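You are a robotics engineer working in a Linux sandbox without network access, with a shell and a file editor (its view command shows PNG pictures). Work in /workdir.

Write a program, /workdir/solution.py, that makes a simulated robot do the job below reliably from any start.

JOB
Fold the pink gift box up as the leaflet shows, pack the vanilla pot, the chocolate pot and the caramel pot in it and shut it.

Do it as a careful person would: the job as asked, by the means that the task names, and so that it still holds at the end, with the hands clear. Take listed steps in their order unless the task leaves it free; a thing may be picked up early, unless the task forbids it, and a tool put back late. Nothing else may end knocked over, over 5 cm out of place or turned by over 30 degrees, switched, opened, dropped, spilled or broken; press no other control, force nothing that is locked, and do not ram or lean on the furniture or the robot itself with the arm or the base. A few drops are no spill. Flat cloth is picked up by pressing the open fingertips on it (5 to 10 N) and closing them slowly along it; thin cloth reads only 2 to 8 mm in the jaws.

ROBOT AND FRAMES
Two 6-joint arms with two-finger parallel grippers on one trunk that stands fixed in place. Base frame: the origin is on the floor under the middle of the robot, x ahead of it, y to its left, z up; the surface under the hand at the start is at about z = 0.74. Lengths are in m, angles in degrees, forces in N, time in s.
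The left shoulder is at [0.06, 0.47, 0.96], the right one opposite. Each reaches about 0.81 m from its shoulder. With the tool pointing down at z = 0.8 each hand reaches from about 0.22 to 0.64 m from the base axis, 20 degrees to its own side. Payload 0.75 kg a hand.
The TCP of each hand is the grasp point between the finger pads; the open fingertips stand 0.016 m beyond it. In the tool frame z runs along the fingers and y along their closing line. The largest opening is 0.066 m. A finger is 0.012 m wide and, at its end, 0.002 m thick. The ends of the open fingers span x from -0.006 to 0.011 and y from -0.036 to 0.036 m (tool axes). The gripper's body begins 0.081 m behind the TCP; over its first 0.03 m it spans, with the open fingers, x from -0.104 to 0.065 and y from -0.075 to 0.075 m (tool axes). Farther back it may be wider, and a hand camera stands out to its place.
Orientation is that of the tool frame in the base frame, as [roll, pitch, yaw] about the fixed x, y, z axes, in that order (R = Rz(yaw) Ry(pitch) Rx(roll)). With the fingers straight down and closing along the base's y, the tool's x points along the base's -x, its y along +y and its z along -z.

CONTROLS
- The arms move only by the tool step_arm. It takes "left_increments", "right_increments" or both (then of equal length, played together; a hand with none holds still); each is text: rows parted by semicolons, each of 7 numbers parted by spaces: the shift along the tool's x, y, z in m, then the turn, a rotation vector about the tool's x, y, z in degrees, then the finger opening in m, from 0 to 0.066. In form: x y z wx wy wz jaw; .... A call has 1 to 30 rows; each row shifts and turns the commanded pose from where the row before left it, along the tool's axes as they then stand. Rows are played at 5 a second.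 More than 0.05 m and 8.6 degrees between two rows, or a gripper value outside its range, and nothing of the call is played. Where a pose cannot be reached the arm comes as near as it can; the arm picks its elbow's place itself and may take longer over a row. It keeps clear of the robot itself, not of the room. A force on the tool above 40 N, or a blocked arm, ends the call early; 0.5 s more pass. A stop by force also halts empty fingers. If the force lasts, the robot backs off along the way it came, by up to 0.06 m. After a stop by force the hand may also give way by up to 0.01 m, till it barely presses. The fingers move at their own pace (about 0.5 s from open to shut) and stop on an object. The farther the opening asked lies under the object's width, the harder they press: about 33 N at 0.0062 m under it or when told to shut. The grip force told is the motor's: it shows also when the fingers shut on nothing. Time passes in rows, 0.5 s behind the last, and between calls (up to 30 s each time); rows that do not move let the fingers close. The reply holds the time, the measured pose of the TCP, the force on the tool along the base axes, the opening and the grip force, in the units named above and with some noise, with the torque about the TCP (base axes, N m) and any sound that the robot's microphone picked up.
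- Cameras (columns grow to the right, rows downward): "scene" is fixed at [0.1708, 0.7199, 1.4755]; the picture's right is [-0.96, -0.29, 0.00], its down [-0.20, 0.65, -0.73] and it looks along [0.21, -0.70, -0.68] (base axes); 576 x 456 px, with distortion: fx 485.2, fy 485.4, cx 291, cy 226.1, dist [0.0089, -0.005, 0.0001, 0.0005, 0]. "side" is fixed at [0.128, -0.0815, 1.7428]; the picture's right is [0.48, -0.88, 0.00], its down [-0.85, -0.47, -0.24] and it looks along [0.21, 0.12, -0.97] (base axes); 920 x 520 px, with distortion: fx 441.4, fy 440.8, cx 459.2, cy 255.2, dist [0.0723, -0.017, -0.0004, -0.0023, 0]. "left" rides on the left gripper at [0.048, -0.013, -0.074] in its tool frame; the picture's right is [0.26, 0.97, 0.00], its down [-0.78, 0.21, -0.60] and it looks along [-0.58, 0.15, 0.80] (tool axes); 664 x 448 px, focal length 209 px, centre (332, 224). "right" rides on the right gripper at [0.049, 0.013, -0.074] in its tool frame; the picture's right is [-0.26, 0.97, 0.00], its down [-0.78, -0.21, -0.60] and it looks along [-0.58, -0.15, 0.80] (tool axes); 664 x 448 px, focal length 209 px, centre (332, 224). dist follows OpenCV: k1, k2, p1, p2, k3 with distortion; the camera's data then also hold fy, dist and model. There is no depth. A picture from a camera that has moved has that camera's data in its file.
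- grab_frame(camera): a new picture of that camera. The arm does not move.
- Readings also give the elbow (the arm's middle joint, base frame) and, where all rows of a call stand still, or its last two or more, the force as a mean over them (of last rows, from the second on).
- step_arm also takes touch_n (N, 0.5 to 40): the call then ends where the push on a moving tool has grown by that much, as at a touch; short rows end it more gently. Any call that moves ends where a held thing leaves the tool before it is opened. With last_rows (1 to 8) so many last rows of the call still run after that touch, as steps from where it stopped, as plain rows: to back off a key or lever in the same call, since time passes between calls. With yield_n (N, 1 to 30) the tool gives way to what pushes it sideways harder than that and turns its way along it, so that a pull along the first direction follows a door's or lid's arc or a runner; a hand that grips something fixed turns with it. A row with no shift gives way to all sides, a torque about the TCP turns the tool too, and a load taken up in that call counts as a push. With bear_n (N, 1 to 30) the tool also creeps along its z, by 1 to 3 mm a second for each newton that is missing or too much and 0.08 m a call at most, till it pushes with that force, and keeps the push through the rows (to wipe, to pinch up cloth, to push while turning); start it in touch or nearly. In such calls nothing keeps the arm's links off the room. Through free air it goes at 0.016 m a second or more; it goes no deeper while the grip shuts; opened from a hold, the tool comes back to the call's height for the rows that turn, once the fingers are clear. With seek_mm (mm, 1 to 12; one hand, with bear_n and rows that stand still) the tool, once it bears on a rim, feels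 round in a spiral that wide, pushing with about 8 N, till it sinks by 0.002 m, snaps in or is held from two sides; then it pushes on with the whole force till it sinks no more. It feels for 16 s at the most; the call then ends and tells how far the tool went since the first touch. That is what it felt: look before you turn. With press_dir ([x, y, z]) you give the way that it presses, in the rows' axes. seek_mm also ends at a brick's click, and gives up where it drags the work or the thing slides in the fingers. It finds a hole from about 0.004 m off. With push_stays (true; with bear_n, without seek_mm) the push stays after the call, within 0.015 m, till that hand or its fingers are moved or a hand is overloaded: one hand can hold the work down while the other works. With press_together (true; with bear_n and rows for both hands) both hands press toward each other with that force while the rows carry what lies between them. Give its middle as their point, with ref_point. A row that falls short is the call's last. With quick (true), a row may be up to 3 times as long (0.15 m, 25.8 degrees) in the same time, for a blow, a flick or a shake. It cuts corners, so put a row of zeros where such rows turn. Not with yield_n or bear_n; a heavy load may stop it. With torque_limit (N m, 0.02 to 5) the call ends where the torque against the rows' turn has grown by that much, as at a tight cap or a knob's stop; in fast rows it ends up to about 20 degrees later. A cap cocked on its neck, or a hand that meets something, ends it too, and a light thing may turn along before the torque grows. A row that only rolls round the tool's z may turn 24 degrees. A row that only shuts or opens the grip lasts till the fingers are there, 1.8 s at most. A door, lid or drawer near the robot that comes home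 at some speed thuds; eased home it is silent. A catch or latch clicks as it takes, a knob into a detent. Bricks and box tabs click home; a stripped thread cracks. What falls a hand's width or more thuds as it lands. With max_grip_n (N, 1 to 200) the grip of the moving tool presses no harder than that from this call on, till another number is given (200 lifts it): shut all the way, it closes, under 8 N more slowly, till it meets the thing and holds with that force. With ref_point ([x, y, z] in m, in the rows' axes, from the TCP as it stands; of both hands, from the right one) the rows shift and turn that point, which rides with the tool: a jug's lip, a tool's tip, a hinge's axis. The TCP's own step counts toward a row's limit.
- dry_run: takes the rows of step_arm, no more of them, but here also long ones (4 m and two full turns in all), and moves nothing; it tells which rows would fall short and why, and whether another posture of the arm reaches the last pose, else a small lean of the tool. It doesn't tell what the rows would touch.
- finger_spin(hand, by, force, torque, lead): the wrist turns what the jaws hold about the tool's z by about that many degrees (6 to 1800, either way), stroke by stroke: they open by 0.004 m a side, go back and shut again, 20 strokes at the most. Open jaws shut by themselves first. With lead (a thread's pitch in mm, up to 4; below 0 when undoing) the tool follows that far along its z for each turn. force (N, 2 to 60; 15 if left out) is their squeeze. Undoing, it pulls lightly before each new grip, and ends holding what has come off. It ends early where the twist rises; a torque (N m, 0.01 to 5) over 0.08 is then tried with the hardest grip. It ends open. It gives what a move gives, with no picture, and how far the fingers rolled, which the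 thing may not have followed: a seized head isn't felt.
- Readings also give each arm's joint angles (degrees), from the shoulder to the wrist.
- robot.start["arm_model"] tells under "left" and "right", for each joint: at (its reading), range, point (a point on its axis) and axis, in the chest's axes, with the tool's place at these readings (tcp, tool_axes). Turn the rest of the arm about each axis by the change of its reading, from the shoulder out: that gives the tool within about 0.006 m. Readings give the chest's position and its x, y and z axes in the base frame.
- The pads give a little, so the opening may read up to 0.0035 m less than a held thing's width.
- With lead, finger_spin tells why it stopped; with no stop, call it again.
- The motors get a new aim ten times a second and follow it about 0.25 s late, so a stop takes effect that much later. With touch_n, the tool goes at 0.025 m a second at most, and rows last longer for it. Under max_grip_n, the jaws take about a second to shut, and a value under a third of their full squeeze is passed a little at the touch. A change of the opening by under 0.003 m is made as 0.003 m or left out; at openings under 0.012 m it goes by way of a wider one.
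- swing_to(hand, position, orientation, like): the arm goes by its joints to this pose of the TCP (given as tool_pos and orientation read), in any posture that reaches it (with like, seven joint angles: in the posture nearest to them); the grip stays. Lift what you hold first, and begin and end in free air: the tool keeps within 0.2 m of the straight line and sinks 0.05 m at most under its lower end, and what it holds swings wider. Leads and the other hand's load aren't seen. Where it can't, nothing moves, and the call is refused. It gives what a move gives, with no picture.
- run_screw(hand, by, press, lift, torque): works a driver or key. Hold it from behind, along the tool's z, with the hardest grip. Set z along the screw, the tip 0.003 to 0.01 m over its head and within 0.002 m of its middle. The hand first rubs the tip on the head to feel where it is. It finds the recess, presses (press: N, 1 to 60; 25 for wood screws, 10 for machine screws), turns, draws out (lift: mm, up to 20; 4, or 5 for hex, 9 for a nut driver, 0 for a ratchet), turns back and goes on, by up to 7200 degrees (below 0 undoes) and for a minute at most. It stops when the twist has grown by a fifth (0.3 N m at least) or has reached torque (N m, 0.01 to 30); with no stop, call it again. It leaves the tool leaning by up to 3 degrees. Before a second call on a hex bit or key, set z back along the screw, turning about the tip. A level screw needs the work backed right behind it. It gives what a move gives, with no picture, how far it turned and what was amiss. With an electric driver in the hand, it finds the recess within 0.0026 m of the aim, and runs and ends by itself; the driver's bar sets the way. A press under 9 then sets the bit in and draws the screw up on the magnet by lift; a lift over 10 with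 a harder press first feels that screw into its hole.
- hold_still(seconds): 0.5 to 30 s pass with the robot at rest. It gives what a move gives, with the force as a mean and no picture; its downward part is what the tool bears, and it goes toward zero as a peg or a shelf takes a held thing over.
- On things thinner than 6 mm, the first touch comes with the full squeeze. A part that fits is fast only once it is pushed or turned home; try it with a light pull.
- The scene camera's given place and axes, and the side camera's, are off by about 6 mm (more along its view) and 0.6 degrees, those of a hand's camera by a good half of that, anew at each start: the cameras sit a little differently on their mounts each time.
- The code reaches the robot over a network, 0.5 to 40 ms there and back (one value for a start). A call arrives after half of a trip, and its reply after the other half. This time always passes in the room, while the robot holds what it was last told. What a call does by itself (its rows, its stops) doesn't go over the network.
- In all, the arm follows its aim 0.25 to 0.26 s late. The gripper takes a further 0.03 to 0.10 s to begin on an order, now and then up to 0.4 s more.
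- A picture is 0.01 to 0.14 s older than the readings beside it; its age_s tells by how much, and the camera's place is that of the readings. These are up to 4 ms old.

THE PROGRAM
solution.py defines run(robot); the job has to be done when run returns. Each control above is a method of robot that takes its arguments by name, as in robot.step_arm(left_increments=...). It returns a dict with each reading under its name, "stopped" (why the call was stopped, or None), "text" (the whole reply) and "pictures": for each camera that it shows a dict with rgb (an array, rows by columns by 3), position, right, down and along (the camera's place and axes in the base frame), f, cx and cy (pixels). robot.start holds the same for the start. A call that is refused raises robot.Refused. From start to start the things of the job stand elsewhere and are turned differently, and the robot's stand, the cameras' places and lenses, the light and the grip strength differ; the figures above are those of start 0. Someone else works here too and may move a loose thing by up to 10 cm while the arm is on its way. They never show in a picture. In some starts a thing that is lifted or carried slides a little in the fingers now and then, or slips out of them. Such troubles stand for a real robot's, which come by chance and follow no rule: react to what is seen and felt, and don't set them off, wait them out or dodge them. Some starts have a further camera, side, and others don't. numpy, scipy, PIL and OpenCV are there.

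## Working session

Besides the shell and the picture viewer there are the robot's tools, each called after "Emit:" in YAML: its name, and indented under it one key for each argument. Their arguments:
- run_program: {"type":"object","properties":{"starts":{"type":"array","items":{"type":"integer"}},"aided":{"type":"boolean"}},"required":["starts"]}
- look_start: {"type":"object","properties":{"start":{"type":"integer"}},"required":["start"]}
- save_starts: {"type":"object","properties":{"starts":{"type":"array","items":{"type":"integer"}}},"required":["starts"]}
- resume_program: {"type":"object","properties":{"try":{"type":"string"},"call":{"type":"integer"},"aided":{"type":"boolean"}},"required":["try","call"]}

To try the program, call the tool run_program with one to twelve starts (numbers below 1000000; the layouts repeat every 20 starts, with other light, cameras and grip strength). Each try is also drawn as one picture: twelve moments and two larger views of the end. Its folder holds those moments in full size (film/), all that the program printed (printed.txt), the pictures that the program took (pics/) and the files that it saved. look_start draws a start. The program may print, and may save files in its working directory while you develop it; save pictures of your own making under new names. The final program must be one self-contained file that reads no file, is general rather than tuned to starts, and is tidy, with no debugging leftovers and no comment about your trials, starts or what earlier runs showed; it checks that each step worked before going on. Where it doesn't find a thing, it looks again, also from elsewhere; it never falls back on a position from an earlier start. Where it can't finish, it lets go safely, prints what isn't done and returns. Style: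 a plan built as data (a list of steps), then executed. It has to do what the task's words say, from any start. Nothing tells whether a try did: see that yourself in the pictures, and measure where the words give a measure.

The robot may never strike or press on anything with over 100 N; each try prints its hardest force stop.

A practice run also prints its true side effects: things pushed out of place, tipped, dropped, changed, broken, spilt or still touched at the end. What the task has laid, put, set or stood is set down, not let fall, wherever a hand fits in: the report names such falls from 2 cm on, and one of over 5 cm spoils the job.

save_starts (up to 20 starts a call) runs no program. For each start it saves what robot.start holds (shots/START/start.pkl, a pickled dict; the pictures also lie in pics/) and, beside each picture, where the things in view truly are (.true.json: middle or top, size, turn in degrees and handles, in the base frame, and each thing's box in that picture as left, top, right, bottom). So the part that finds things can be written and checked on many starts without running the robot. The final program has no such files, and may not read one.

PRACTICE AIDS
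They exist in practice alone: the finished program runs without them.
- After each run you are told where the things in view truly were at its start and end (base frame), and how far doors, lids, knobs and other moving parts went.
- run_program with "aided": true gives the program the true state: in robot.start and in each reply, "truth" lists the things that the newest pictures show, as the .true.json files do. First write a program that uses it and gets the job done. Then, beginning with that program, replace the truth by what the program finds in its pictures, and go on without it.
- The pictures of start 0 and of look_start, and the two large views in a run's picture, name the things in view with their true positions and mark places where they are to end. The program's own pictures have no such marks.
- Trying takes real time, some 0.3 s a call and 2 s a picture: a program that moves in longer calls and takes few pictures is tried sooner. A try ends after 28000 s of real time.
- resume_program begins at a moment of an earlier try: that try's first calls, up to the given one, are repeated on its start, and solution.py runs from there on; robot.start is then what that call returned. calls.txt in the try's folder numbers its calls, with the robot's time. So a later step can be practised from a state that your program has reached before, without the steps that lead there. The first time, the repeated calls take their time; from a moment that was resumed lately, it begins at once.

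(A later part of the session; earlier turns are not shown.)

Emit:
run_program:
  starts: [47,54,55,58,59,60,61,62,63,64,65,66]
  aided: true

```text
start 47: the program ran to its end; ended at 1345 s after 594 calls; force stops 0; side effects: none; picture: runs/105_start47/film.png
truly, at the start (base frame, m): pink gift box middle [0.346, 0.188, 0.741], turned -103.0 degrees; vanilla pot middle [0.355, -0.174, 0.771], turned -106.0 degrees; pink gift box inside top [0.35, 0.187, 0.742], turned -103.0 degrees; chocolate pot middle [0.445, -0.18, 0.771], turned -94.0 degrees; caramel pot middle [0.535, -0.186, 0.771], turned -82.0 degrees; pink gift box right inner wall middle [0.303, -0.002, 0.741], turned to -0.0 degrees (shut 90.0, open 0.0); pot board middle [0.445, -0.18, 0.745], turned -94.0 degrees; pink gift box right wall top middle [0.31, 0.027, 0.741], turned to -0.0 degrees (shut 90.0, open 0.0); pink gift box right outer wall middle [0.317, 0.057, 0.741], turned to -0.0 degrees (shut 90.0, open 0.0); pink gift box right back ear middle [0.394, 0.048, 0.741], turned to 0.0 degrees (shut 90.0, open 0.0); pink gift box front wall middle [0.269, 0.205, 0.741], turned to 0.0 degrees (shut 90.0, open 0.0); pink gift box right front ear middle [0.243, 0.082, 0.741], turned to -0.0 degrees (shut 90.0, open 0.0); pink gift box back wall middle [0.423, 0.17, 0.741], turned to -0.0 degrees (shut 90.0, open 0.0); pink gift box right lid wing middle [0.474, 0.037, 0.741], turned to 0.0 degrees (shut 90.0, open 0.0); pink gift box left front ear middle [0.298, 0.327, 0.741], turned to -0.0 degrees (shut 90.0, open 0.0); pink gift box left outer wall middle [0.376, 0.318, 0.741], turned to -0.0 degrees (shut 90.0, open 0.0)
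truly, at the end (base frame, m): pink gift box middle [0.341, 0.062, 0.741], turned -91.0 degrees; vanilla pot middle [0.344, 0.12, 0.763], turned -82.0 degrees; pink gift box inside top [0.345, 0.062, 0.742], turned -91.0 degrees; chocolate pot middle [0.342, 0.06, 0.763], turned -63.0 degrees; caramel pot middle [0.341, 0.002, 0.763], turned 17.0 degrees; pink gift box right wall top middle [0.339, -0.042, 0.797], turned to 94.7 degrees (shut 90.0, open 0.0); pink gift box lid middle [0.422, 0.06, 0.837], turned to -36.9 degrees (shut 90.0, open 0.0); pink gift box right lid wing middle [0.42, -0.058, 0.838], turned to 0.1 degrees (shut 90.0, open 0.0); pink gift box right inner wall middle [0.339, -0.039, 0.769], turned to 84.5 degrees (shut 90.0, open 0.0); pink gift box right outer wall middle [0.339, -0.044, 0.769], turned to 89.5 degrees (shut 90.0, open 0.0); pink gift box right back ear middle [0.368, -0.042, 0.767], turned to 89.4 degrees (shut 90.0, open 0.0); pink gift box right front ear middle [0.31, -0.041, 0.768], turned to 89.4 degrees (shut 90.0, open 0.0); pink gift box back wall middle [0.392, 0.061, 0.769], turned to 89.9 degrees (shut 90.0, open 0.0); pink gift box front wall middle [0.29, 0.063, 0.769], turned to 89.5 degrees (shut 90.0, open 0.0); pink gift box tuck flap middle [0.467, 0.059, 0.897], turned to 0.1 degrees (shut 90.0, open 0.0); pink gift box left wall top middle [0.343, 0.166, 0.797], turned to 86.2 degrees (shut 90.0, open 0.0)
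truly, parts that move: pink gift box right inner wall turns from 90 (shut) to 0 (open) degrees: -0 at the start, -0 to 137.1 on the way, 84.5 at the end; pink gift box right wall top turns from 90 (shut) to 0 (open) degrees: -0 at the start, -1.5 to 96.6 on the way, 94.7 at the end; pink gift box right outer wall turns from 90 (shut) to 0 (open) degrees: -0 at the start, -0.2 to 90.5 on the way, 89.5 at the end; pink gift box right back ear turns from 90 (shut) to 0 (open) degrees: 0 at the start, -1.3 to 146.7 on the way, 89.4 at the end; pink gift box front wall turns from 90 (shut) to 0 (open) degrees: 0 at the start, 0 to 147.8 on the way, 89.5 at the end; pink gift box right front ear turns from 90 (shut) to 0 (open) degrees: -0 at the start, -24 to 150.1 on the way, 89.4 at the end; pink gift box back wall turns from 90 (shut) to 0 (open) degrees: -0 at the start, -0.1 to 144.4 on the way, 89.9 at the end; pink gift box right lid wing turns from 90 (shut) to 0 (open) degrees: 0 at the start, 0 to 0.2 on the way, 0.1 at the end
  start the front wall: the flap has slipped out of the nip
  start the left wing: the flap has slipped out of the nip
  lock the left end wall: the tab has not clicked

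start 54: the program ran to its end; ended at 1116 s after 486 calls; force stops 0; side effects: none; picture: runs/105_start54/film.png
truly, at the start (base frame, m): pink gift box middle [0.329, 0.191, 0.741], turned -113.0 degrees; vanilla pot middle [0.308, -0.147, 0.771], turned -122.0 degrees; pink gift box inside top [0.333, 0.19, 0.742], turned -113.0 degrees; chocolate pot middle [0.392, -0.178, 0.771], turned -110.0 degrees; caramel pot middle [0.477, -0.209, 0.771], turned -98.0 degrees; pink gift box back wall middle [0.402, 0.16, 0.741], turned to -0.0 degrees (shut 90.0, open 0.0); pot board middle [0.392, -0.178, 0.745], turned -110.0 degrees; pink gift box lid middle [0.473, 0.129, 0.741], turned to -0.0 degrees (shut 90.0, open 0.0); pink gift box right back ear middle [0.351, 0.045, 0.741], turned to 0.0 degrees (shut 90.0, open 0.0); pink gift box left back ear middle [0.45, 0.276, 0.741], turned to 0.0 degrees (shut 90.0, open 0.0); pink gift box front wall middle [0.257, 0.222, 0.741], turned to 0.0 degrees (shut 90.0, open 0.0); pink gift box right inner wall middle [0.253, 0.013, 0.741], turned to -0.0 degrees (shut 90.0, open 0.0); pink gift box right outer wall middle [0.276, 0.068, 0.741], turned to -0.0 degrees (shut 90.0, open 0.0); pink gift box left outer wall middle [0.382, 0.314, 0.741], turned to -0.0 degrees (shut 90.0, open 0.0); pink gift box right lid wing middle [0.428, 0.02, 0.741], turned to 0.0 degrees (shut 90.0, open 0.0); pink gift box left lid wing middle [0.521, 0.237, 0.741], turned to 0.0 degrees (shut 90.0, open 0.0)
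truly, at the end (base frame, m): pink gift box middle [0.354, 0.093, 0.741], turned -89.0 degrees; vanilla pot middle [0.356, 0.155, 0.763], turned -42.0 degrees; pink gift box inside top [0.358, 0.093, 0.742], turned -89.0 degrees; chocolate pot middle [0.355, 0.091, 0.763], turned 102.0 degrees; caramel pot middle [0.357, 0.037, 0.763], turned 147.0 degrees; pink gift box right wall top middle [0.356, -0.01, 0.797], turned to 94.7 degrees (shut 90.0, open 0.0); pink gift box lid middle [0.437, 0.095, 0.835], turned to -40.0 degrees (shut 90.0, open 0.0); pink gift box right lid wing middle [0.44, -0.023, 0.836], turned to 0.1 degrees (shut 90.0, open 0.0); pink gift box right inner wall middle [0.356, -0.008, 0.769], turned to 84.5 degrees (shut 90.0, open 0.0); pink gift box right outer wall middle [0.356, -0.013, 0.769], turned to 89.5 degrees (shut 90.0, open 0.0); pink gift box right back ear middle [0.385, -0.01, 0.767], turned to 89.4 degrees (shut 90.0, open 0.0); pink gift box right front ear middle [0.327, -0.011, 0.768], turned to 89.4 degrees (shut 90.0, open 0.0); pink gift box back wall middle [0.405, 0.094, 0.769], turned to 89.8 degrees (shut 90.0, open 0.0); pink gift box front wall middle [0.302, 0.092, 0.769], turned to 89.3 degrees (shut 90.0, open 0.0); pink gift box tuck flap middle [0.485, 0.096, 0.892], turned to 0.1 degrees (shut 90.0, open 0.0); pink gift box left wall top middle [0.352, 0.197, 0.797], turned to 94.6 degrees (shut 90.0, open 0.0)
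truly, parts that move: pink gift box back wall turns from 90 (shut) to 0 (open) degrees: -0 at the start, -0.1 to 145.8 on the way, 89.8 at the end; pink gift box lid turns from 90 (shut) to 0 (open) degrees: -0 at the start, -70.7 to 6.7 on the way, -40 at the end; pink gift box right back ear turns from 90 (shut) to 0 (open) degrees: 0 at the start, -1.3 to 148.6 on the way, 89.4 at the end; pink gift box left back ear turns from 90 (shut) to 0 (open) degrees: 0 at the start, -10.9 to 146.5 on the way, 89.4 at the end; pink gift box front wall turns from 90 (shut) to 0 (open) degrees: 0 at the start, 0 to 148.3 on the way, 89.3 at the end; pink gift box right inner wall turns from 90 (shut) to 0 (open) degrees: -0 at the start, -0 to 138.5 on the way, 84.5 at the end; pink gift box right outer wall turns from 90 (shut) to 0 (open) degrees: -0 at the start, -0.2 to 90.5 on the way, 89.5 at the end; pink gift box left outer wall turns from 90 (shut) to 0 (open) degrees: -0 at the start, -0.6 to 90.5 on the way, 89.5 at the end

start 55: the program ran to its end; ended at 1568 s after 663 calls; force stops 1, the hardest at 45 N; side effects: none; picture: runs/105_start55/film.png
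truly, at the start (base frame, m): pink gift box middle [0.317, 0.161, 0.741], turned -86.0 degrees; vanilla pot middle [0.325, -0.169, 0.771], turned -106.0 degrees; pink gift box inside top [0.321, 0.161, 0.742], turned -86.0 degrees; chocolate pot middle [0.414, -0.175, 0.771], turned -94.0 degrees; caramel pot middle [0.504, -0.181, 0.771], turned -82.0 degrees; pink gift box front wall middle [0.239, 0.156, 0.741], turned to 0.0 degrees (shut 90.0, open 0.0); pink gift box right front ear middle [0.248, 0.03, 0.741], turned to -0.0 degrees (shut 90.0, open 0.0); pink gift box right inner wall middle [0.33, -0.033, 0.741], turned to -0.0 degrees (shut 90.0, open 0.0); pink gift box right outer wall middle [0.326, 0.027, 0.741], turned to -0.0 degrees (shut 90.0, open 0.0); pink gift box right wall top middle [0.328, -0.003, 0.741], turned to -0.0 degrees (shut 90.0, open 0.0); pink gift box back wall middle [0.396, 0.166, 0.741], turned to -0.0 degrees (shut 90.0, open 0.0); pot board middle [0.414, -0.175, 0.745], turned -94.0 degrees; pink gift box left front ear middle [0.232, 0.281, 0.741], turned to -0.0 degrees (shut 90.0, open 0.0); pink gift box right back ear middle [0.402, 0.04, 0.741], turned to 0.0 degrees (shut 90.0, open 0.0); pink gift box left outer wall middle [0.308, 0.294, 0.741], turned to -0.0 degrees (shut 90.0, open 0.0); pink gift box left wall top middle [0.306, 0.325, 0.741], turned to -0.0 degrees (shut 90.0, open 0.0)
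truly, at the end (base frame, m): pink gift box middle [0.341, 0.077, 0.741], turned -90.0 degrees; vanilla pot middle [0.341, 0.137, 0.763], turned -141.0 degrees; pink gift box inside top [0.345, 0.077, 0.742], turned -90.0 degrees; chocolate pot middle [0.342, 0.078, 0.763], turned -154.0 degrees; caramel pot middle [0.341, 0.021, 0.763], turned 46.0 degrees; pink gift box right wall top middle [0.34, -0.026, 0.797], turned to 94.1 degrees (shut 90.0, open 0.0); pink gift box lid middle [0.422, 0.077, 0.837], turned to -35.5 degrees (shut 90.0, open 0.0); pink gift box right lid wing middle [0.422, -0.042, 0.838], turned to 0.1 degrees (shut 90.0, open 0.0); pink gift box right inner wall middle [0.34, -0.023, 0.769], turned to 85.1 degrees (shut 90.0, open 0.0); pink gift box right outer wall middle [0.34, -0.029, 0.769], turned to 89.5 degrees (shut 90.0, open 0.0); pink gift box back wall middle [0.392, 0.077, 0.769], turned to 89.1 degrees (shut 90.0, open 0.0); pink gift box front wall middle [0.289, 0.078, 0.769], turned to 89.2 degrees (shut 90.0, open 0.0); pink gift box tuck flap middle [0.466, 0.076, 0.897], turned to 0.2 degrees (shut 90.0, open 0.0); pink gift box left wall top middle [0.341, 0.181, 0.797], turned to 86.6 degrees (shut 90.0, open 0.0); pink gift box left inner wall middle [0.341, 0.178, 0.77], turned to 92.6 degrees (shut 90.0, open 0.0); pink gift box left outer wall middle [0.341, 0.183, 0.769], turned to 89.5 degrees (shut 90.0, open 0.0)
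truly, parts that move: pink gift box front wall turns from 90 (shut) to 0 (open) degrees: 0 at the start, 0 to 147 on the way, 89.2 at the end; pink gift box right front ear turns from 90 (shut) to 0 (open) degrees: -0 at the start, -21.7 to 148.2 on the way, 89.4 at the end; pink gift box right inner wall turns from 90 (shut) to 0 (open) degrees: -0 at the start, -0.7 to 132.1 on the way, 85.1 at the end; pink gift box right outer wall turns from 90 (shut) to 0 (open) degrees: -0 at the start, -0.2 to 90.5 on the way, 89.5 at the end; pink gift box right wall top turns from 90 (shut) to 0 (open) degrees: -0 at the start, -1.5 to 96.7 on the way, 94.1 at the end; pink gift box back wall turns from 90 (shut) to 0 (open) degrees: -0 at the start, -0.1 to 143.8 on the way, 89.1 at the end; pink gift box left front ear turns from 90 (shut) to 0 (open) degrees: -0 at the start, -21.7 to 151.5 on the way, 89.4 at the end; pink gift box right back ear turns from 90 (shut) to 0 (open) degrees: 0 at the start, -1.3 to 147.8 on the way, 89.4 at the end
  start the front wall: stopped in row 5 (left hand): the force on the tool passed its limit at 45 N (the readings are from after the stop); the commanded pose is now the measured one
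  start the left wing: the flap has slipped out of the nip
  start the right end: the flap has slipped out of the nip
  pack the vanilla pot: stopped in row 6 (right hand): the held thing left the tool; the commanded pose is now the measured one
  pack the caramel pot: stopped in row 9 (right hand): the held thing left the tool; the commanded pose is now the measured one

start 58: the program ran to its end; ended at 1267 s after 532 calls; force stops 0; side effects: none; picture: runs/105_start58/film.png
truly, at the start (base frame, m): pink gift box middle [0.356, 0.171, 0.741], turned -74.0 degrees; vanilla pot middle [0.351, -0.174, 0.771], turned -95.0 degrees; pink gift box inside top [0.36, 0.172, 0.742], turned -74.0 degrees; chocolate pot middle [0.441, -0.164, 0.771], turned -83.0 degrees; caramel pot middle [0.53, -0.153, 0.771], turned -71.0 degrees; pink gift box back wall middle [0.432, 0.193, 0.741], turned to -0.0 degrees (shut 90.0, open 0.0); pot board middle [0.441, -0.164, 0.745], turned -83.0 degrees; pink gift box lid middle [0.507, 0.215, 0.741], turned to -0.0 degrees (shut 90.0, open 0.0); pink gift box left back ear middle [0.395, 0.313, 0.741], turned to 0.0 degrees (shut 90.0, open 0.0); pink gift box left outer wall middle [0.318, 0.299, 0.741], turned to -0.0 degrees (shut 90.0, open 0.0); pink gift box front wall middle [0.281, 0.149, 0.741], turned to 0.0 degrees (shut 90.0, open 0.0); pink gift box left lid wing middle [0.474, 0.329, 0.741], turned to 0.0 degrees (shut 90.0, open 0.0); pink gift box right back ear middle [0.466, 0.072, 0.741], turned to 0.0 degrees (shut 90.0, open 0.0); pink gift box left wall top middle [0.31, 0.328, 0.741], turned to -0.0 degrees (shut 90.0, open 0.0); pink gift box right outer wall middle [0.394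, 0.042, 0.741], turned to -0.0 degrees (shut 90.0, open 0.0); pink gift box right lid wing middle [0.541, 0.102, 0.741], turned to 0.0 degrees (shut 90.0, open 0.0)
truly, at the end (base frame, m): pink gift box middle [0.34, 0.068, 0.741], turned -93.0 degrees; vanilla pot middle [0.344, 0.126, 0.763], turned -87.0 degrees; pink gift box inside top [0.344, 0.068, 0.742], turned -93.0 degrees; chocolate pot middle [0.341, 0.071, 0.763], turned 31.0 degrees; caramel pot middle [0.338, 0.01, 0.763], turned 83.0 degrees; pink gift box right wall top middle [0.333, -0.036, 0.797], turned to 94.4 degrees (shut 90.0, open 0.0); pink gift box lid middle [0.42, 0.063, 0.837], turned to -36.7 degrees (shut 90.0, open 0.0); pink gift box right lid wing middle [0.413, -0.055, 0.838], turned to 0.1 degrees (shut 90.0, open 0.0); pink gift box right inner wall middle [0.334, -0.033, 0.769], turned to 84.9 degrees (shut 90.0, open 0.0); pink gift box right outer wall middle [0.333, -0.038, 0.769], turned to 89.5 degrees (shut 90.0, open 0.0); pink gift box right back ear middle [0.362, -0.037, 0.767], turned to 89.4 degrees (shut 90.0, open 0.0); pink gift box right front ear middle [0.304, -0.034, 0.768], turned to 89.4 degrees (shut 90.0, open 0.0); pink gift box back wall middle [0.39, 0.065, 0.769], turned to 90.3 degrees (shut 90.0, open 0.0); pink gift box front wall middle [0.288, 0.071, 0.769], turned to 89.5 degrees (shut 90.0, open 0.0); pink gift box tuck flap middle [0.464, 0.06, 0.897], turned to 0.2 degrees (shut 90.0, open 0.0); pink gift box left wall top middle [0.346, 0.171, 0.797], turned to 88.8 degrees (shut 90.0, open 0.0)
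truly, parts that move: pink gift box back wall turns from 90 (shut) to 0 (open) degrees: -0 at the start, -0.1 to 145.9 on the way, 90.3 at the end; pink gift box lid turns from 90 (shut) to 0 (open) degrees: -0 at the start, -71.6 to 6.7 on the way, -36.7 at the end; pink gift box left back ear turns from 90 (shut) to 0 (open) degrees: 0 at the start, -11.3 to 143.5 on the way, 89.4 at the end; pink gift box left outer wall turns from 90 (shut) to 0 (open) degrees: -0 at the start, -0.5 to 90.6 on the way, 89.5 at the end; pink gift box front wall turns from 90 (shut) to 0 (open) degrees: 0 at the start, 0 to 147.4 on the way, 89.5 at the end; pink gift box left lid wing turns from 90 (shut) to 0 (open) degrees: 0 at the start, 0 to 39.1 on the way, 12.3 at the end; pink gift box right back ear turns from 90 (shut) to 0 (open) degrees: 0 at the start, -1.3 to 147.5 on the way, 89.4 at the end; pink gift box left wall top turns from 90 (shut) to 0 (open) degrees: -0 at the start, -2.3 to 90 on the way, 88.8 at the end
  pack the chocolate pot: stopped in row 6 (right hand): the held thing left the tool; the commanded pose is now the measured one
  pack the chocolate pot: stopped in row 5 (right hand): the held thing left the tool; the commanded pose is now the measured one

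start 59: the program ran to its end; ended at 1127 s after 475 calls; force stops 0; side effects: none; picture: runs/105_start59/film.png
truly, at the start (base frame, m): pink gift box middle [0.352, 0.162, 0.741], turned -104.0 degrees; vanilla pot middle [0.304, -0.19, 0.771], turned -83.0 degrees; pink gift box inside top [0.355, 0.161, 0.742], turned -104.0 degrees; chocolate pot middle [0.389, -0.161, 0.771], turned -71.0 degrees; caramel pot middle [0.474, -0.132, 0.771], turned -59.0 degrees; pot board middle [0.389, -0.161, 0.745], turned -71.0 degrees; pink gift box front wall middle [0.275, 0.181, 0.741], turned to 0.0 degrees (shut 90.0, open 0.0); pink gift box right outer wall middle [0.318, 0.032, 0.741], turned to -0.0 degrees (shut 90.0, open 0.0); pink gift box back wall middle [0.428, 0.142, 0.741], turned to -0.0 degrees (shut 90.0, open 0.0); pink gift box right front ear middle [0.246, 0.059, 0.741], turned to -0.0 degrees (shut 90.0, open 0.0); pink gift box right inner wall middle [0.304, -0.026, 0.741], turned to -0.0 degrees (shut 90.0, open 0.0); pink gift box right back ear middle [0.395, 0.021, 0.741], turned to 0.0 degrees (shut 90.0, open 0.0); pink gift box right wall top middle [0.311, 0.002, 0.741], turned to -0.0 degrees (shut 90.0, open 0.0); pink gift box lid middle [0.504, 0.123, 0.741], turned to -0.0 degrees (shut 90.0, open 0.0); pink gift box left outer wall middle [0.385, 0.292, 0.741], turned to -0.0 degrees (shut 90.0, open 0.0); pink gift box left front ear middle [0.308, 0.302, 0.741], turned to -0.0 degrees (shut 90.0, open 0.0)
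truly, at the end (base frame, m): pink gift box middle [0.348, 0.073, 0.741], turned -94.0 degrees; vanilla pot middle [0.356, 0.134, 0.763], turned 163.0 degrees; pink gift box inside top [0.352, 0.073, 0.742], turned -94.0 degrees; chocolate pot middle [0.349, 0.074, 0.763], turned -15.0 degrees; caramel pot middle [0.346, 0.015, 0.763], turned -60.0 degrees; pink gift box right wall top middle [0.342, -0.031, 0.797], turned to 94.4 degrees (shut 90.0, open 0.0); pink gift box lid middle [0.432, 0.068, 0.835], turned to -40.4 degrees (shut 90.0, open 0.0); pink gift box right lid wing middle [0.426, -0.05, 0.836], turned to -0.5 degrees (shut 90.0, open 0.0); pink gift box right inner wall middle [0.342, -0.028, 0.769], turned to 84.8 degrees (shut 90.0, open 0.0); pink gift box right outer wall middle [0.342, -0.033, 0.769], turned to 89.5 degrees (shut 90.0, open 0.0); pink gift box right front ear middle [0.313, -0.029, 0.768], turned to 89.4 degrees (shut 90.0, open 0.0); pink gift box back wall middle [0.399, 0.07, 0.769], turned to 89.6 degrees (shut 90.0, open 0.0); pink gift box front wall middle [0.297, 0.076, 0.769], turned to 89.5 degrees (shut 90.0, open 0.0); pink gift box tuck flap middle [0.481, 0.065, 0.891], turned to 0.1 degrees (shut 90.0, open 0.0); pink gift box left wall top middle [0.355, 0.177, 0.797], turned to 87.6 degrees (shut 90.0, open 0.0); pink gift box left inner wall middle [0.355, 0.174, 0.77], turned to 91.6 degrees (shut 90.0, open 0.0)
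truly, parts that move: pink gift box front wall turns from 90 (shut) to 0 (open) degrees: 0 at the start, 0 to 148.2 on the way, 89.5 at the end; pink gift box right outer wall turns from 90 (shut) to 0 (open) degrees: -0 at the start, -0.2 to 90.5 on the way, 89.5 at the end; pink gift box back wall turns from 90 (shut) to 0 (open) degrees: -0 at the start, -0.1 to 145.6 on the way, 89.6 at the end; pink gift box right front ear turns from 90 (shut) to 0 (open) degrees: -0 at the start, -25 to 153.9 on the way, 89.4 at the end; pink gift box right inner wall turns from 90 (shut) to 0 (open) degrees: -0 at the start, -0 to 138.5 on the way, 84.8 at the end; pink gift box right back ear turns from 90 (shut) to 0 (open) degrees: 0 at the start, -1.3 to 148.9 on the way, 89.4 at the end; pink gift box right wall top turns from 90 (shut) to 0 (open) degrees: -0 at the start, -0.7 to 96.7 on the way, 94.4 at the end; pink gift box lid turns from 90 (shut) to 0 (open) degrees: -0 at the start, -70.3 to 7 on the way, -40.4 at the end
  pack the vanilla pot: stopped in row 7 (right hand): the held thing left the tool; the commanded pose is now the measured one

start 60: the program ran to its end; ended at 1110 s after 487 calls; force stops 0; side effects: none; picture: runs/105_start60/film.png
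truly, at the start (base frame, m): pink gift box middle [0.31, 0.139, 0.741], turned -91.0 degrees; vanilla pot middle [0.292, -0.182, 0.771], turned -89.0 degrees; pink gift box inside top [0.314, 0.139, 0.742], turned -91.0 degrees; chocolate pot middle [0.379, -0.161, 0.771], turned -77.0 degrees; caramel pot middle [0.467, -0.141, 0.771], turned -65.0 degrees; pink gift box back wall middle [0.389, 0.137, 0.741], turned to -0.0 degrees (shut 90.0, open 0.0); pink gift box lid middle [0.467, 0.136, 0.741], turned to -0.0 degrees (shut 90.0, open 0.0); pink gift box left back ear middle [0.39, 0.263, 0.741], turned to 0.0 degrees (shut 90.0, open 0.0); pink gift box left lid wing middle [0.47, 0.254, 0.741], turned to 0.0 degrees (shut 90.0, open 0.0); pink gift box left outer wall middle [0.312, 0.273, 0.741], turned to -0.0 degrees (shut 90.0, open 0.0); pink gift box right back ear middle [0.385, 0.012, 0.741], turned to 0.0 degrees (shut 90.0, open 0.0); pink gift box front wall middle [0.231, 0.14, 0.741], turned to 0.0 degrees (shut 90.0, open 0.0); pink gift box tuck flap middle [0.542, 0.134, 0.741], turned to -0.0 degrees (shut 90.0, open 0.0); pink gift box right lid wing middle [0.466, 0.018, 0.741], turned to 0.0 degrees (shut 90.0, open 0.0); pink gift box left wall top middle [0.313, 0.303, 0.741], turned to -0.0 degrees (shut 90.0, open 0.0); pink gift box right outer wall middle [0.307, 0.005, 0.741], turned to -0.0 degrees (shut 90.0, open 0.0)
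truly, at the end (base frame, m): pink gift box middle [0.343, 0.13, 0.741], turned -91.0 degrees; vanilla pot middle [0.298, -0.181, 0.771], turned -106.0 degrees; pink gift box inside top [0.347, 0.13, 0.742], turned -91.0 degrees; chocolate pot middle [0.379, -0.161, 0.771], turned -77.0 degrees; caramel pot middle [0.467, -0.141, 0.771], turned -65.0 degrees; pot board middle [0.379, -0.161, 0.745], turned -77.0 degrees; pink gift box left wall top middle [0.346, 0.234, 0.797], turned to 90.1 degrees (shut 90.0, open 0.0); pink gift box left lid wing middle [0.425, 0.246, 0.84], turned to 12.7 degrees (shut 90.0, open 0.0); pink gift box left front ear middle [0.317, 0.234, 0.768], turned to 89.4 degrees (shut 90.0, open 0.0); pink gift box right lid wing middle [0.423, 0.01, 0.837], turned to 0.1 degrees (shut 90.0, open 0.0); pink gift box left outer wall middle [0.346, 0.236, 0.769], turned to 89.5 degrees (shut 90.0, open 0.0); pink gift box left inner wall middle [0.346, 0.231, 0.77], turned to 89.1 degrees (shut 90.0, open 0.0); pink gift box right wall top middle [0.341, 0.026, 0.797], turned to 94.7 degrees (shut 90.0, open 0.0); pink gift box left back ear middle [0.374, 0.233, 0.767], turned to 89.4 degrees (shut 90.0, open 0.0); pink gift box right outer wall middle [0.341, 0.024, 0.769], turned to 89.5 degrees (shut 90.0, open 0.0); pink gift box right front ear middle [0.312, 0.027, 0.768], turned to 89.4 degrees (shut 90.0, open 0.0)
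truly, parts that move: pink gift box back wall turns from 90 (shut) to 0 (open) degrees: -0 at the start, -0.1 to 146.6 on the way, 90.5 at the end; pink gift box lid turns from 90 (shut) to 0 (open) degrees: -0 at the start, -72.2 to 7.1 on the way, -38.9 at the end; pink gift box left back ear turns from 90 (shut) to 0 (open) degrees: 0 at the start, -12.7 to 147.7 on the way, 89.4 at the end; pink gift box left lid wing turns from 90 (shut) to 0 (open) degrees: 0 at the start, 0 to 39.4 on the way, 12.7 at the end; pink gift box left outer wall turns from 90 (shut) to 0 (open) degrees: -0 at the start, -0.6 to 90.5 on the way, 89.5 at the end; pink gift box right back ear turns from 90 (shut) to 0 (open) degrees: 0 at the start, -1.3 to 151.5 on the way, 89.5 at the end; pink gift box front wall turns from 90 (shut) to 0 (open) degrees: 0 at the start, 0 to 148.7 on the way, 89.4 at the end; pink gift box tuck flap turns from 90 (shut) to 0 (open) degrees: -0 at the start, -0 to 0.3 on the way, 0.2 at the end
  start the front wall: the flap has slipped out of the nip
  pack the vanilla pot: the box is not in sight
  pack the vanilla pot: the right hand cannot reach there
  pack the vanilla pot: the right hand cannot reach there
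  pack the vanilla pot: the right hand cannot reach there
  pack the vanilla pot: the right hand cannot reach there
  pack the vanilla pot: the right hand cannot reach there

start 61: the program ran to its end; ended at 1123 s after 493 calls; force stops 0; side effects: none; picture: runs/105_start61/film.png
truly, at the start (base frame, m): pink gift box middle [0.33, 0.145, 0.741], turned -103.0 degrees; vanilla pot middle [0.313, -0.228, 0.771], turned -73.0 degrees; pink gift box inside top [0.333, 0.144, 0.742], turned -103.0 degrees; chocolate pot middle [0.392, -0.185, 0.771], turned -61.0 degrees; caramel pot middle [0.471, -0.142, 0.771], turned -49.0 degrees; pink gift box front wall middle [0.253, 0.162, 0.741], turned to 0.0 degrees (shut 90.0, open 0.0); pink gift box back wall middle [0.407, 0.127, 0.741], turned to -0.0 degrees (shut 90.0, open 0.0); pink gift box right outer wall middle [0.3, 0.014, 0.741], turned to -0.0 degrees (shut 90.0, open 0.0); pink gift box left outer wall middle [0.359, 0.276, 0.741], turned to -0.0 degrees (shut 90.0, open 0.0); pink gift box right front ear middle [0.226, 0.039, 0.741], turned to -0.0 degrees (shut 90.0, open 0.0); pink gift box left front ear middle [0.282, 0.284, 0.741], turned to -0.0 degrees (shut 90.0, open 0.0); pink gift box right back ear middle [0.377, 0.005, 0.741], turned to 0.0 degrees (shut 90.0, open 0.0); pink gift box left back ear middle [0.433, 0.25, 0.741], turned to 0.0 degrees (shut 90.0, open 0.0); pink gift box right wall top middle [0.293, -0.015, 0.741], turned to -0.0 degrees (shut 90.0, open 0.0); pink gift box lid middle [0.483, 0.11, 0.741], turned to -0.0 degrees (shut 90.0, open 0.0); pink gift box left wall top middle [0.366, 0.305, 0.741], turned to -0.0 degrees (shut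 90.0, open 0.0)
truly, at the end (base frame, m): pink gift box middle [0.347, 0.083, 0.741], turned -89.0 degrees; vanilla pot middle [0.348, 0.142, 0.763], turned -77.0 degrees; pink gift box inside top [0.351, 0.083, 0.742], turned -89.0 degrees; chocolate pot middle [0.349, 0.087, 0.763], turned 166.0 degrees; caramel pot middle [0.35, 0.025, 0.763], turned 166.0 degrees; pink gift box right wall top middle [0.349, -0.021, 0.797], turned to 94.2 degrees (shut 90.0, open 0.0); pink gift box right lid wing middle [0.431, -0.034, 0.838], turned to 0.1 degrees (shut 90.0, open 0.0); pink gift box lid middle [0.428, 0.084, 0.837], turned to -36.7 degrees (shut 90.0, open 0.0); pink gift box right inner wall middle [0.349, -0.018, 0.769], turned to 85.0 degrees (shut 90.0, open 0.0); pink gift box right outer wall middle [0.349, -0.023, 0.769], turned to 89.5 degrees (shut 90.0, open 0.0); pink gift box right back ear middle [0.378, -0.02, 0.767], turned to 89.4 degrees (shut 90.0, open 0.0); pink gift box right front ear middle [0.32, -0.021, 0.768], turned to 89.4 degrees (shut 90.0, open 0.0); pink gift box back wall middle [0.398, 0.084, 0.769], turned to 90.3 degrees (shut 90.0, open 0.0); pink gift box front wall middle [0.296, 0.082, 0.769], turned to 89.4 degrees (shut 90.0, open 0.0); pink gift box tuck flap middle [0.472, 0.085, 0.897], turned to 0.1 degrees (shut 90.0, open 0.0); pink gift box left wall top middle [0.346, 0.187, 0.797], turned to 89.8 degrees (shut 90.0, open 0.0)
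truly, parts that move: pink gift box front wall turns from 90 (shut) to 0 (open) degrees: 0 at the start, 0 to 146.9 on the way, 89.4 at the end; pink gift box back wall turns from 90 (shut) to 0 (open) degrees: -0 at the start, -0.1 to 143.5 on the way, 90.3 at the end; pink gift box right outer wall turns from 90 (shut) to 0 (open) degrees: -0 at the start, -0.2 to 90.5 on the way, 89.5 at the end; pink gift box left outer wall turns from 90 (shut) to 0 (open) degrees: -0 at the start, -0.2 to 90.5 on the way, 89.5 at the end; pink gift box right front ear turns from 90 (shut) to 0 (open) degrees: -0 at the start, -21.2 to 153 on the way, 89.4 at the end; pink gift box left front ear turns from 90 (shut) to 0 (open) degrees: -0 at the start, -21.2 to 146.6 on the way, 89.4 at the end; pink gift box right back ear turns from 90 (shut) to 0 (open) degrees: 0 at the start, -1.3 to 149 on the way, 89.4 at the end; pink gift box left back ear turns from 90 (shut) to 0 (open) degrees: 0 at the start, -6.5 to 143.8 on the way, 89.4 at the end
  start the left wing: the flap has slipped out of the nip

start 62: the program ran to its end; ended at 1227 s after 528 calls; force stops 0; side effects: none; picture: runs/105_start62/film.png
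truly, at the start (base frame, m): pink gift box middle [0.315, 0.155, 0.741], turned -105.0 degrees; vanilla pot middle [0.318, -0.211, 0.771], turned -72.0 degrees; pink gift box inside top [0.318, 0.154, 0.742], turned -105.0 degrees; chocolate pot middle [0.396, -0.167, 0.771], turned -60.0 degrees; caramel pot middle [0.474, -0.122, 0.771], turned -48.0 degrees; pink gift box back wall middle [0.391, 0.134, 0.741], turned to -0.0 degrees (shut 90.0, open 0.0); pink gift box left back ear middle [0.422, 0.256, 0.741], turned to 0.0 degrees (shut 90.0, open 0.0); pink gift box left outer wall middle [0.35, 0.284, 0.741], turned to -0.0 degrees (shut 90.0, open 0.0); pink gift box left wall top middle [0.357, 0.313, 0.741], turned to -0.0 degrees (shut 90.0, open 0.0); pink gift box lid middle [0.466, 0.114, 0.741], turned to -0.0 degrees (shut 90.0, open 0.0); pink gift box front wall middle [0.239, 0.175, 0.741], turned to 0.0 degrees (shut 90.0, open 0.0); pink gift box left lid wing middle [0.498, 0.227, 0.741], turned to 0.0 degrees (shut 90.0, open 0.0); pink gift box left front ear middle [0.273, 0.296, 0.741], turned to -0.0 degrees (shut 90.0, open 0.0); pink gift box left inner wall middle [0.365, 0.342, 0.741], turned to -0.0 degrees (shut 90.0, open 0.0); pot board middle [0.396, -0.167, 0.745], turned -60.0 degrees; pink gift box right back ear middle [0.356, 0.013, 0.741], turned to 0.0 degrees (shut 90.0, open 0.0)
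truly, at the end (base frame, m): pink gift box middle [0.347, 0.071, 0.741], turned -92.0 degrees; vanilla pot middle [0.35, 0.13, 0.763], turned 131.0 degrees; pink gift box inside top [0.351, 0.071, 0.742], turned -92.0 degrees; chocolate pot middle [0.348, 0.072, 0.763], turned -64.0 degrees; caramel pot middle [0.346, 0.013, 0.763], turned 128.0 degrees; pink gift box right wall top middle [0.344, -0.033, 0.797], turned to 94.8 degrees (shut 90.0, open 0.0); pink gift box lid middle [0.431, 0.069, 0.835], turned to -40.4 degrees (shut 90.0, open 0.0); pink gift box right lid wing middle [0.428, -0.049, 0.836], turned to -0.3 degrees (shut 90.0, open 0.0); pink gift box right inner wall middle [0.344, -0.03, 0.769], turned to 84.5 degrees (shut 90.0, open 0.0); pink gift box right outer wall middle [0.344, -0.035, 0.769], turned to 89.5 degrees (shut 90.0, open 0.0); pink gift box right front ear middle [0.315, -0.032, 0.768], turned to 89.4 degrees (shut 90.0, open 0.0); pink gift box right back ear middle [0.373, -0.033, 0.767], turned to 89.4 degrees (shut 90.0, open 0.0); pink gift box front wall middle [0.296, 0.073, 0.769], turned to 89.4 degrees (shut 90.0, open 0.0); pink gift box back wall middle [0.398, 0.07, 0.769], turned to 89.8 degrees (shut 90.0, open 0.0); pink gift box tuck flap middle [0.479, 0.067, 0.892], turned to 0.1 degrees (shut 90.0, open 0.0); pink gift box left wall top middle [0.35, 0.175, 0.797], turned to 94.8 degrees (shut 90.0, open 0.0)
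truly, parts that move: pink gift box back wall turns from 90 (shut) to 0 (open) degrees: -0 at the start, -0.1 to 145.2 on the way, 89.8 at the end; pink gift box left back ear turns from 90 (shut) to 0 (open) degrees: 0 at the start, -9.9 to 143.9 on the way, 89.4 at the end; pink gift box left outer wall turns from 90 (shut) to 0 (open) degrees: -0 at the start, -1.3 to 90.5 on the way, 89.5 at the end; pink gift box left wall top turns from 90 (shut) to 0 (open) degrees: -0 at the start, -1.1 to 96 on the way, 94.8 at the end; pink gift box lid turns from 90 (shut) to 0 (open) degrees: -0 at the start, -70.5 to 6.7 on the way, -40.4 at the end; pink gift box front wall turns from 90 (shut) to 0 (open) degrees: 0 at the start, 0 to 149.7 on the way, 89.4 at the end; pink gift box left lid wing turns from 90 (shut) to 0 (open) degrees: 0 at the start, 0 to 39.4 on the way, 13.5 at the end; pink gift box left front ear turns from 90 (shut) to 0 (open) degrees: -0 at the start, -27.7 to 164.3 on the way, 89.4 at the end
  start the front wall: the flap has slipped out of the nip

start 63: the program ran to its end; ended at 1254 s after 542 calls; force stops 1, the hardest at 40 N; side effects: none; picture: runs/105_start63/film.png
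truly, at the start (base frame, m): pink gift box middle [0.342, 0.165, 0.741], turned -115.0 degrees; vanilla pot middle [0.323, -0.186, 0.771], turned -88.0 degrees; pink gift box inside top [0.345, 0.163, 0.742], turned -115.0 degrees; chocolate pot middle [0.41, -0.164, 0.771], turned -76.0 degrees; caramel pot middle [0.498, -0.142, 0.771], turned -64.0 degrees; pot board middle [0.41, -0.164, 0.745], turned -76.0 degrees; pink gift box back wall middle [0.413, 0.131, 0.741], turned to -0.0 degrees (shut 90.0, open 0.0); pink gift box right outer wall middle [0.285, 0.043, 0.741], turned to -0.0 degrees (shut 90.0, open 0.0); pink gift box front wall middle [0.27, 0.198, 0.741], turned to 0.0 degrees (shut 90.0, open 0.0); pink gift box right back ear middle [0.359, 0.018, 0.741], turned to 0.0 degrees (shut 90.0, open 0.0); pink gift box right front ear middle [0.219, 0.083, 0.741], turned to -0.0 degrees (shut 90.0, open 0.0); pink gift box right wall top middle [0.273, 0.015, 0.741], turned to -0.0 degrees (shut 90.0, open 0.0); pink gift box right inner wall middle [0.26, -0.011, 0.741], turned to -0.0 degrees (shut 90.0, open 0.0); pink gift box lid middle [0.484, 0.099, 0.741], turned to -0.0 degrees (shut 90.0, open 0.0); pink gift box right lid wing middle [0.435, -0.009, 0.741], turned to 0.0 degrees (shut 90.0, open 0.0); pink gift box left outer wall middle [0.398, 0.286, 0.741], turned to -0.0 degrees (shut 90.0, open 0.0)
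truly, at the end (base frame, m): pink gift box middle [0.337, 0.07, 0.741], turned -91.0 degrees; vanilla pot middle [0.341, 0.131, 0.763], turned -163.0 degrees; pink gift box inside top [0.341, 0.07, 0.742], turned -91.0 degrees; chocolate pot middle [0.339, 0.071, 0.763], turned -158.0 degrees; caramel pot middle [0.338, 0.013, 0.763], turned -59.0 degrees; pink gift box right wall top middle [0.335, -0.033, 0.797], turned to 94.3 degrees (shut 90.0, open 0.0); pink gift box lid middle [0.419, 0.069, 0.837], turned to -36.3 degrees (shut 90.0, open 0.0); pink gift box right lid wing middle [0.417, -0.05, 0.837], turned to -1.1 degrees (shut 90.0, open 0.0); pink gift box right inner wall middle [0.335, -0.03, 0.769], turned to 84.9 degrees (shut 90.0, open 0.0); pink gift box right outer wall middle [0.335, -0.036, 0.769], turned to 89.5 degrees (shut 90.0, open 0.0); pink gift box right back ear middle [0.364, -0.034, 0.768], turned to 89.4 degrees (shut 90.0, open 0.0); pink gift box right front ear middle [0.306, -0.033, 0.768], turned to 89.4 degrees (shut 90.0, open 0.0); pink gift box back wall middle [0.388, 0.069, 0.769], turned to 89.2 degrees (shut 90.0, open 0.0); pink gift box front wall middle [0.286, 0.072, 0.769], turned to 89.4 degrees (shut 90.0, open 0.0); pink gift box tuck flap middle [0.464, 0.068, 0.896], turned to 0.1 degrees (shut 90.0, open 0.0); pink gift box left wall top middle [0.339, 0.174, 0.797], turned to 95.4 degrees (shut 90.0, open 0.0)
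truly, parts that move: pink gift box back wall turns from 90 (shut) to 0 (open) degrees: -0 at the start, -0.1 to 143.9 on the way, 89.2 at the end; pink gift box right outer wall turns from 90 (shut) to 0 (open) degrees: -0 at the start, -0.2 to 90.5 on the way, 89.5 at the end; pink gift box front wall turns from 90 (shut) to 0 (open) degrees: 0 at the start, 0 to 150.6 on the way, 89.4 at the end; pink gift box right back ear turns from 90 (shut) to 0 (open) degrees: 0 at the start, -1.3 to 149.6 on the way, 89.4 at the end; pink gift box right front ear turns from 90 (shut) to 0 (open) degrees: -0 at the start, -28.9 to 148.7 on the way, 89.4 at the end; pink gift box right wall top turns from 90 (shut) to 0 (open) degrees: -0 at the start, -1.7 to 96.6 on the way, 94.3 at the end; pink gift box right inner wall turns from 90 (shut) to 0 (open) degrees: -0 at the start, -0 to 137.8 on the way, 84.9 at the end; pink gift box lid turns from 90 (shut) to 0 (open) degrees: -0 at the start, -66.5 to 6.7 on the way, -36.3 at the end
  start the left wing: the flap has slipped out of the nip
  fold in the left front ear: stopped in row 2 (right hand): the force on the tool passed its limit at 40 N (the readings are from after the stop); the commanded pose is now the measured one

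start 64: the program ran to its end; ended at 1122 s after 461 calls; force stops 0; side effects: none; picture: runs/105_start64/film.png
truly, at the start (base frame, m): pink gift box middle [0.351, 0.177, 0.741], turned -87.0 degrees; vanilla pot middle [0.343, -0.139, 0.771], turned -116.0 degrees; pink gift box inside top [0.355, 0.177, 0.742], turned -87.0 degrees; chocolate pot middle [0.43, -0.16, 0.771], turned -104.0 degrees; caramel pot middle [0.517, -0.182, 0.771], turned -92.0 degrees; pink gift box back wall middle [0.43, 0.181, 0.741], turned to -0.0 degrees (shut 90.0, open 0.0); pink gift box right inner wall middle [0.362, -0.017, 0.741], turned to -0.0 degrees (shut 90.0, open 0.0); pot board middle [0.43, -0.16, 0.745], turned -104.0 degrees; pink gift box front wall middle [0.272, 0.172, 0.741], turned to 0.0 degrees (shut 90.0, open 0.0); pink gift box left back ear middle [0.421, 0.307, 0.741], turned to 0.0 degrees (shut 90.0, open 0.0); pink gift box left outer wall middle [0.343, 0.311, 0.741], turned to -0.0 degrees (shut 90.0, open 0.0); pink gift box right wall top middle [0.36, 0.013, 0.741], turned to -0.0 degrees (shut 90.0, open 0.0); pink gift box lid middle [0.507, 0.186, 0.741], turned to -0.0 degrees (shut 90.0, open 0.0); pink gift box right back ear middle [0.435, 0.056, 0.741], turned to 0.0 degrees (shut 90.0, open 0.0); pink gift box right outer wall middle [0.358, 0.043, 0.741], turned to -0.0 degrees (shut 90.0, open 0.0); pink gift box left front ear middle [0.266, 0.298, 0.741], turned to -0.0 degrees (shut 90.0, open 0.0)
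truly, at the end (base frame, m): pink gift box middle [0.335, 0.058, 0.741], turned -87.0 degrees; vanilla pot middle [0.336, 0.128, 0.763], turned -112.0 degrees; pink gift box inside top [0.339, 0.058, 0.742], turned -87.0 degrees; chocolate pot middle [0.338, 0.058, 0.763], turned -46.0 degrees; caramel pot middle [0.342, 0.001, 0.763], turned -92.0 degrees; pink gift box right wall top middle [0.34, -0.046, 0.797], turned to 94.6 degrees (shut 90.0, open 0.0); pink gift box lid middle [0.418, 0.062, 0.835], turned to -39.7 degrees (shut 90.0, open 0.0); pink gift box right lid wing middle [0.426, -0.056, 0.836], turned to -1.2 degrees (shut 90.0, open 0.0); pink gift box right inner wall middle [0.34, -0.043, 0.769], turned to 84.7 degrees (shut 90.0, open 0.0); pink gift box right outer wall middle [0.34, -0.048, 0.769], turned to 89.5 degrees (shut 90.0, open 0.0); pink gift box right back ear middle [0.369, -0.044, 0.768], turned to 89.4 degrees (shut 90.0, open 0.0); pink gift box right front ear middle [0.311, -0.047, 0.768], turned to 89.4 degrees (shut 90.0, open 0.0); pink gift box back wall middle [0.386, 0.06, 0.769], turned to 89.5 degrees (shut 90.0, open 0.0); pink gift box front wall middle [0.284, 0.055, 0.769], turned to 89.5 degrees (shut 90.0, open 0.0); pink gift box tuck flap middle [0.466, 0.065, 0.892], turned to 0.1 degrees (shut 90.0, open 0.0); pink gift box left wall top middle [0.329, 0.161, 0.797], turned to 91.2 degrees (shut 90.0, open 0.0)
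truly, parts that move: pink gift box back wall turns from 90 (shut) to 0 (open) degrees: -0 at the start, -0.1 to 147.5 on the way, 89.5 at the end; pink gift box right inner wall turns from 90 (shut) to 0 (open) degrees: -0 at the start, -0 to 135.8 on the way, 84.7 at the end; pink gift box front wall turns from 90 (shut) to 0 (open) degrees: 0 at the start, 0 to 148.7 on the way, 89.5 at the end; pink gift box left back ear turns from 90 (shut) to 0 (open) degrees: 0 at the start, -14.6 to 144.7 on the way, 89.4 at the end; pink gift box left outer wall turns from 90 (shut) to 0 (open) degrees: -0 at the start, -1.9 to 90.5 on the way, 89.5 at the end; pink gift box right wall top turns from 90 (shut) to 0 (open) degrees: -0 at the start, -1.2 to 96.7 on the way, 94.6 at the end; pink gift box lid turns from 90 (shut) to 0 (open) degrees: -0 at the start, -72.8 to 6.8 on the way, -39.7 at the end; pink gift box right back ear turns from 90 (shut) to 0 (open) degrees: 0 at the start, -1.3 to 149.5 on the way, 89.4 at the end
  pack the chocolate pot: the box is not in sight
  pack the chocolate pot: the chocolate pot is not between the fingers

start 65: the program ran to its end; ended at 1223 s after 516 calls; force stops 1, the hardest at 44 N; side effects: none; picture: runs/105_start65/film.png
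truly, at the start (base frame, m): pink gift box middle [0.341, 0.149, 0.741], turned -95.0 degrees; vanilla pot middle [0.316, -0.184, 0.771], turned -101.0 degrees; pink gift box inside top [0.345, 0.149, 0.742], turned -95.0 degrees; chocolate pot middle [0.406, -0.182, 0.771], turned -89.0 degrees; caramel pot middle [0.496, -0.18, 0.771], turned -77.0 degrees; pot board middle [0.406, -0.182, 0.745], turned -89.0 degrees; pink gift box back wall middle [0.42, 0.142, 0.741], turned to -0.0 degrees (shut 90.0, open 0.0); pink gift box left back ear middle [0.43, 0.267, 0.741], turned to 0.0 degrees (shut 90.0, open 0.0); pink gift box left outer wall middle [0.354, 0.283, 0.741], turned to -0.0 degrees (shut 90.0, open 0.0); pink gift box front wall middle [0.263, 0.157, 0.741], turned to 0.0 degrees (shut 90.0, open 0.0); pink gift box lid middle [0.497, 0.135, 0.741], turned to -0.0 degrees (shut 90.0, open 0.0); pink gift box left wall top middle [0.357, 0.313, 0.741], turned to -0.0 degrees (shut 90.0, open 0.0); pink gift box left front ear middle [0.276, 0.282, 0.741], turned to -0.0 degrees (shut 90.0, open 0.0); pink gift box left lid wing middle [0.51, 0.252, 0.741], turned to 0.0 degrees (shut 90.0, open 0.0); pink gift box right back ear middle [0.406, 0.017, 0.741], turned to 0.0 degrees (shut 90.0, open 0.0); pink gift box right inner wall middle [0.323, -0.044, 0.741], turned to -0.0 degrees (shut 90.0, open 0.0)
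truly, at the end (base frame, m): pink gift box middle [0.334, 0.072, 0.741], turned -89.0 degrees; vanilla pot middle [0.335, 0.132, 0.763], turned -172.0 degrees; pink gift box inside top [0.338, 0.072, 0.742], turned -89.0 degrees; chocolate pot middle [0.337, 0.073, 0.763], turned 4.0 degrees; caramel pot middle [0.338, 0.014, 0.763], turned 40.0 degrees; pink gift box right wall top middle [0.336, -0.032, 0.797], turned to 95.0 degrees (shut 90.0, open 0.0); pink gift box lid middle [0.42, 0.074, 0.833], turned to -42.2 degrees (shut 90.0, open 0.0); pink gift box right lid wing middle [0.423, -0.044, 0.834], turned to -1.0 degrees (shut 90.0, open 0.0); pink gift box right inner wall middle [0.336, -0.029, 0.769], turned to 84.3 degrees (shut 90.0, open 0.0); pink gift box right outer wall middle [0.336, -0.034, 0.769], turned to 89.5 degrees (shut 90.0, open 0.0); pink gift box right back ear middle [0.365, -0.031, 0.768], turned to 89.4 degrees (shut 90.0, open 0.0); pink gift box right front ear middle [0.307, -0.032, 0.768], turned to 89.4 degrees (shut 90.0, open 0.0); pink gift box back wall middle [0.385, 0.073, 0.769], turned to 89.2 degrees (shut 90.0, open 0.0); pink gift box front wall middle [0.283, 0.071, 0.769], turned to 89.4 degrees (shut 90.0, open 0.0); pink gift box tuck flap middle [0.471, 0.075, 0.888], turned to 0.2 degrees (shut 90.0, open 0.0); pink gift box left wall top middle [0.332, 0.176, 0.797], turned to 91.4 degrees (shut 90.0, open 0.0)
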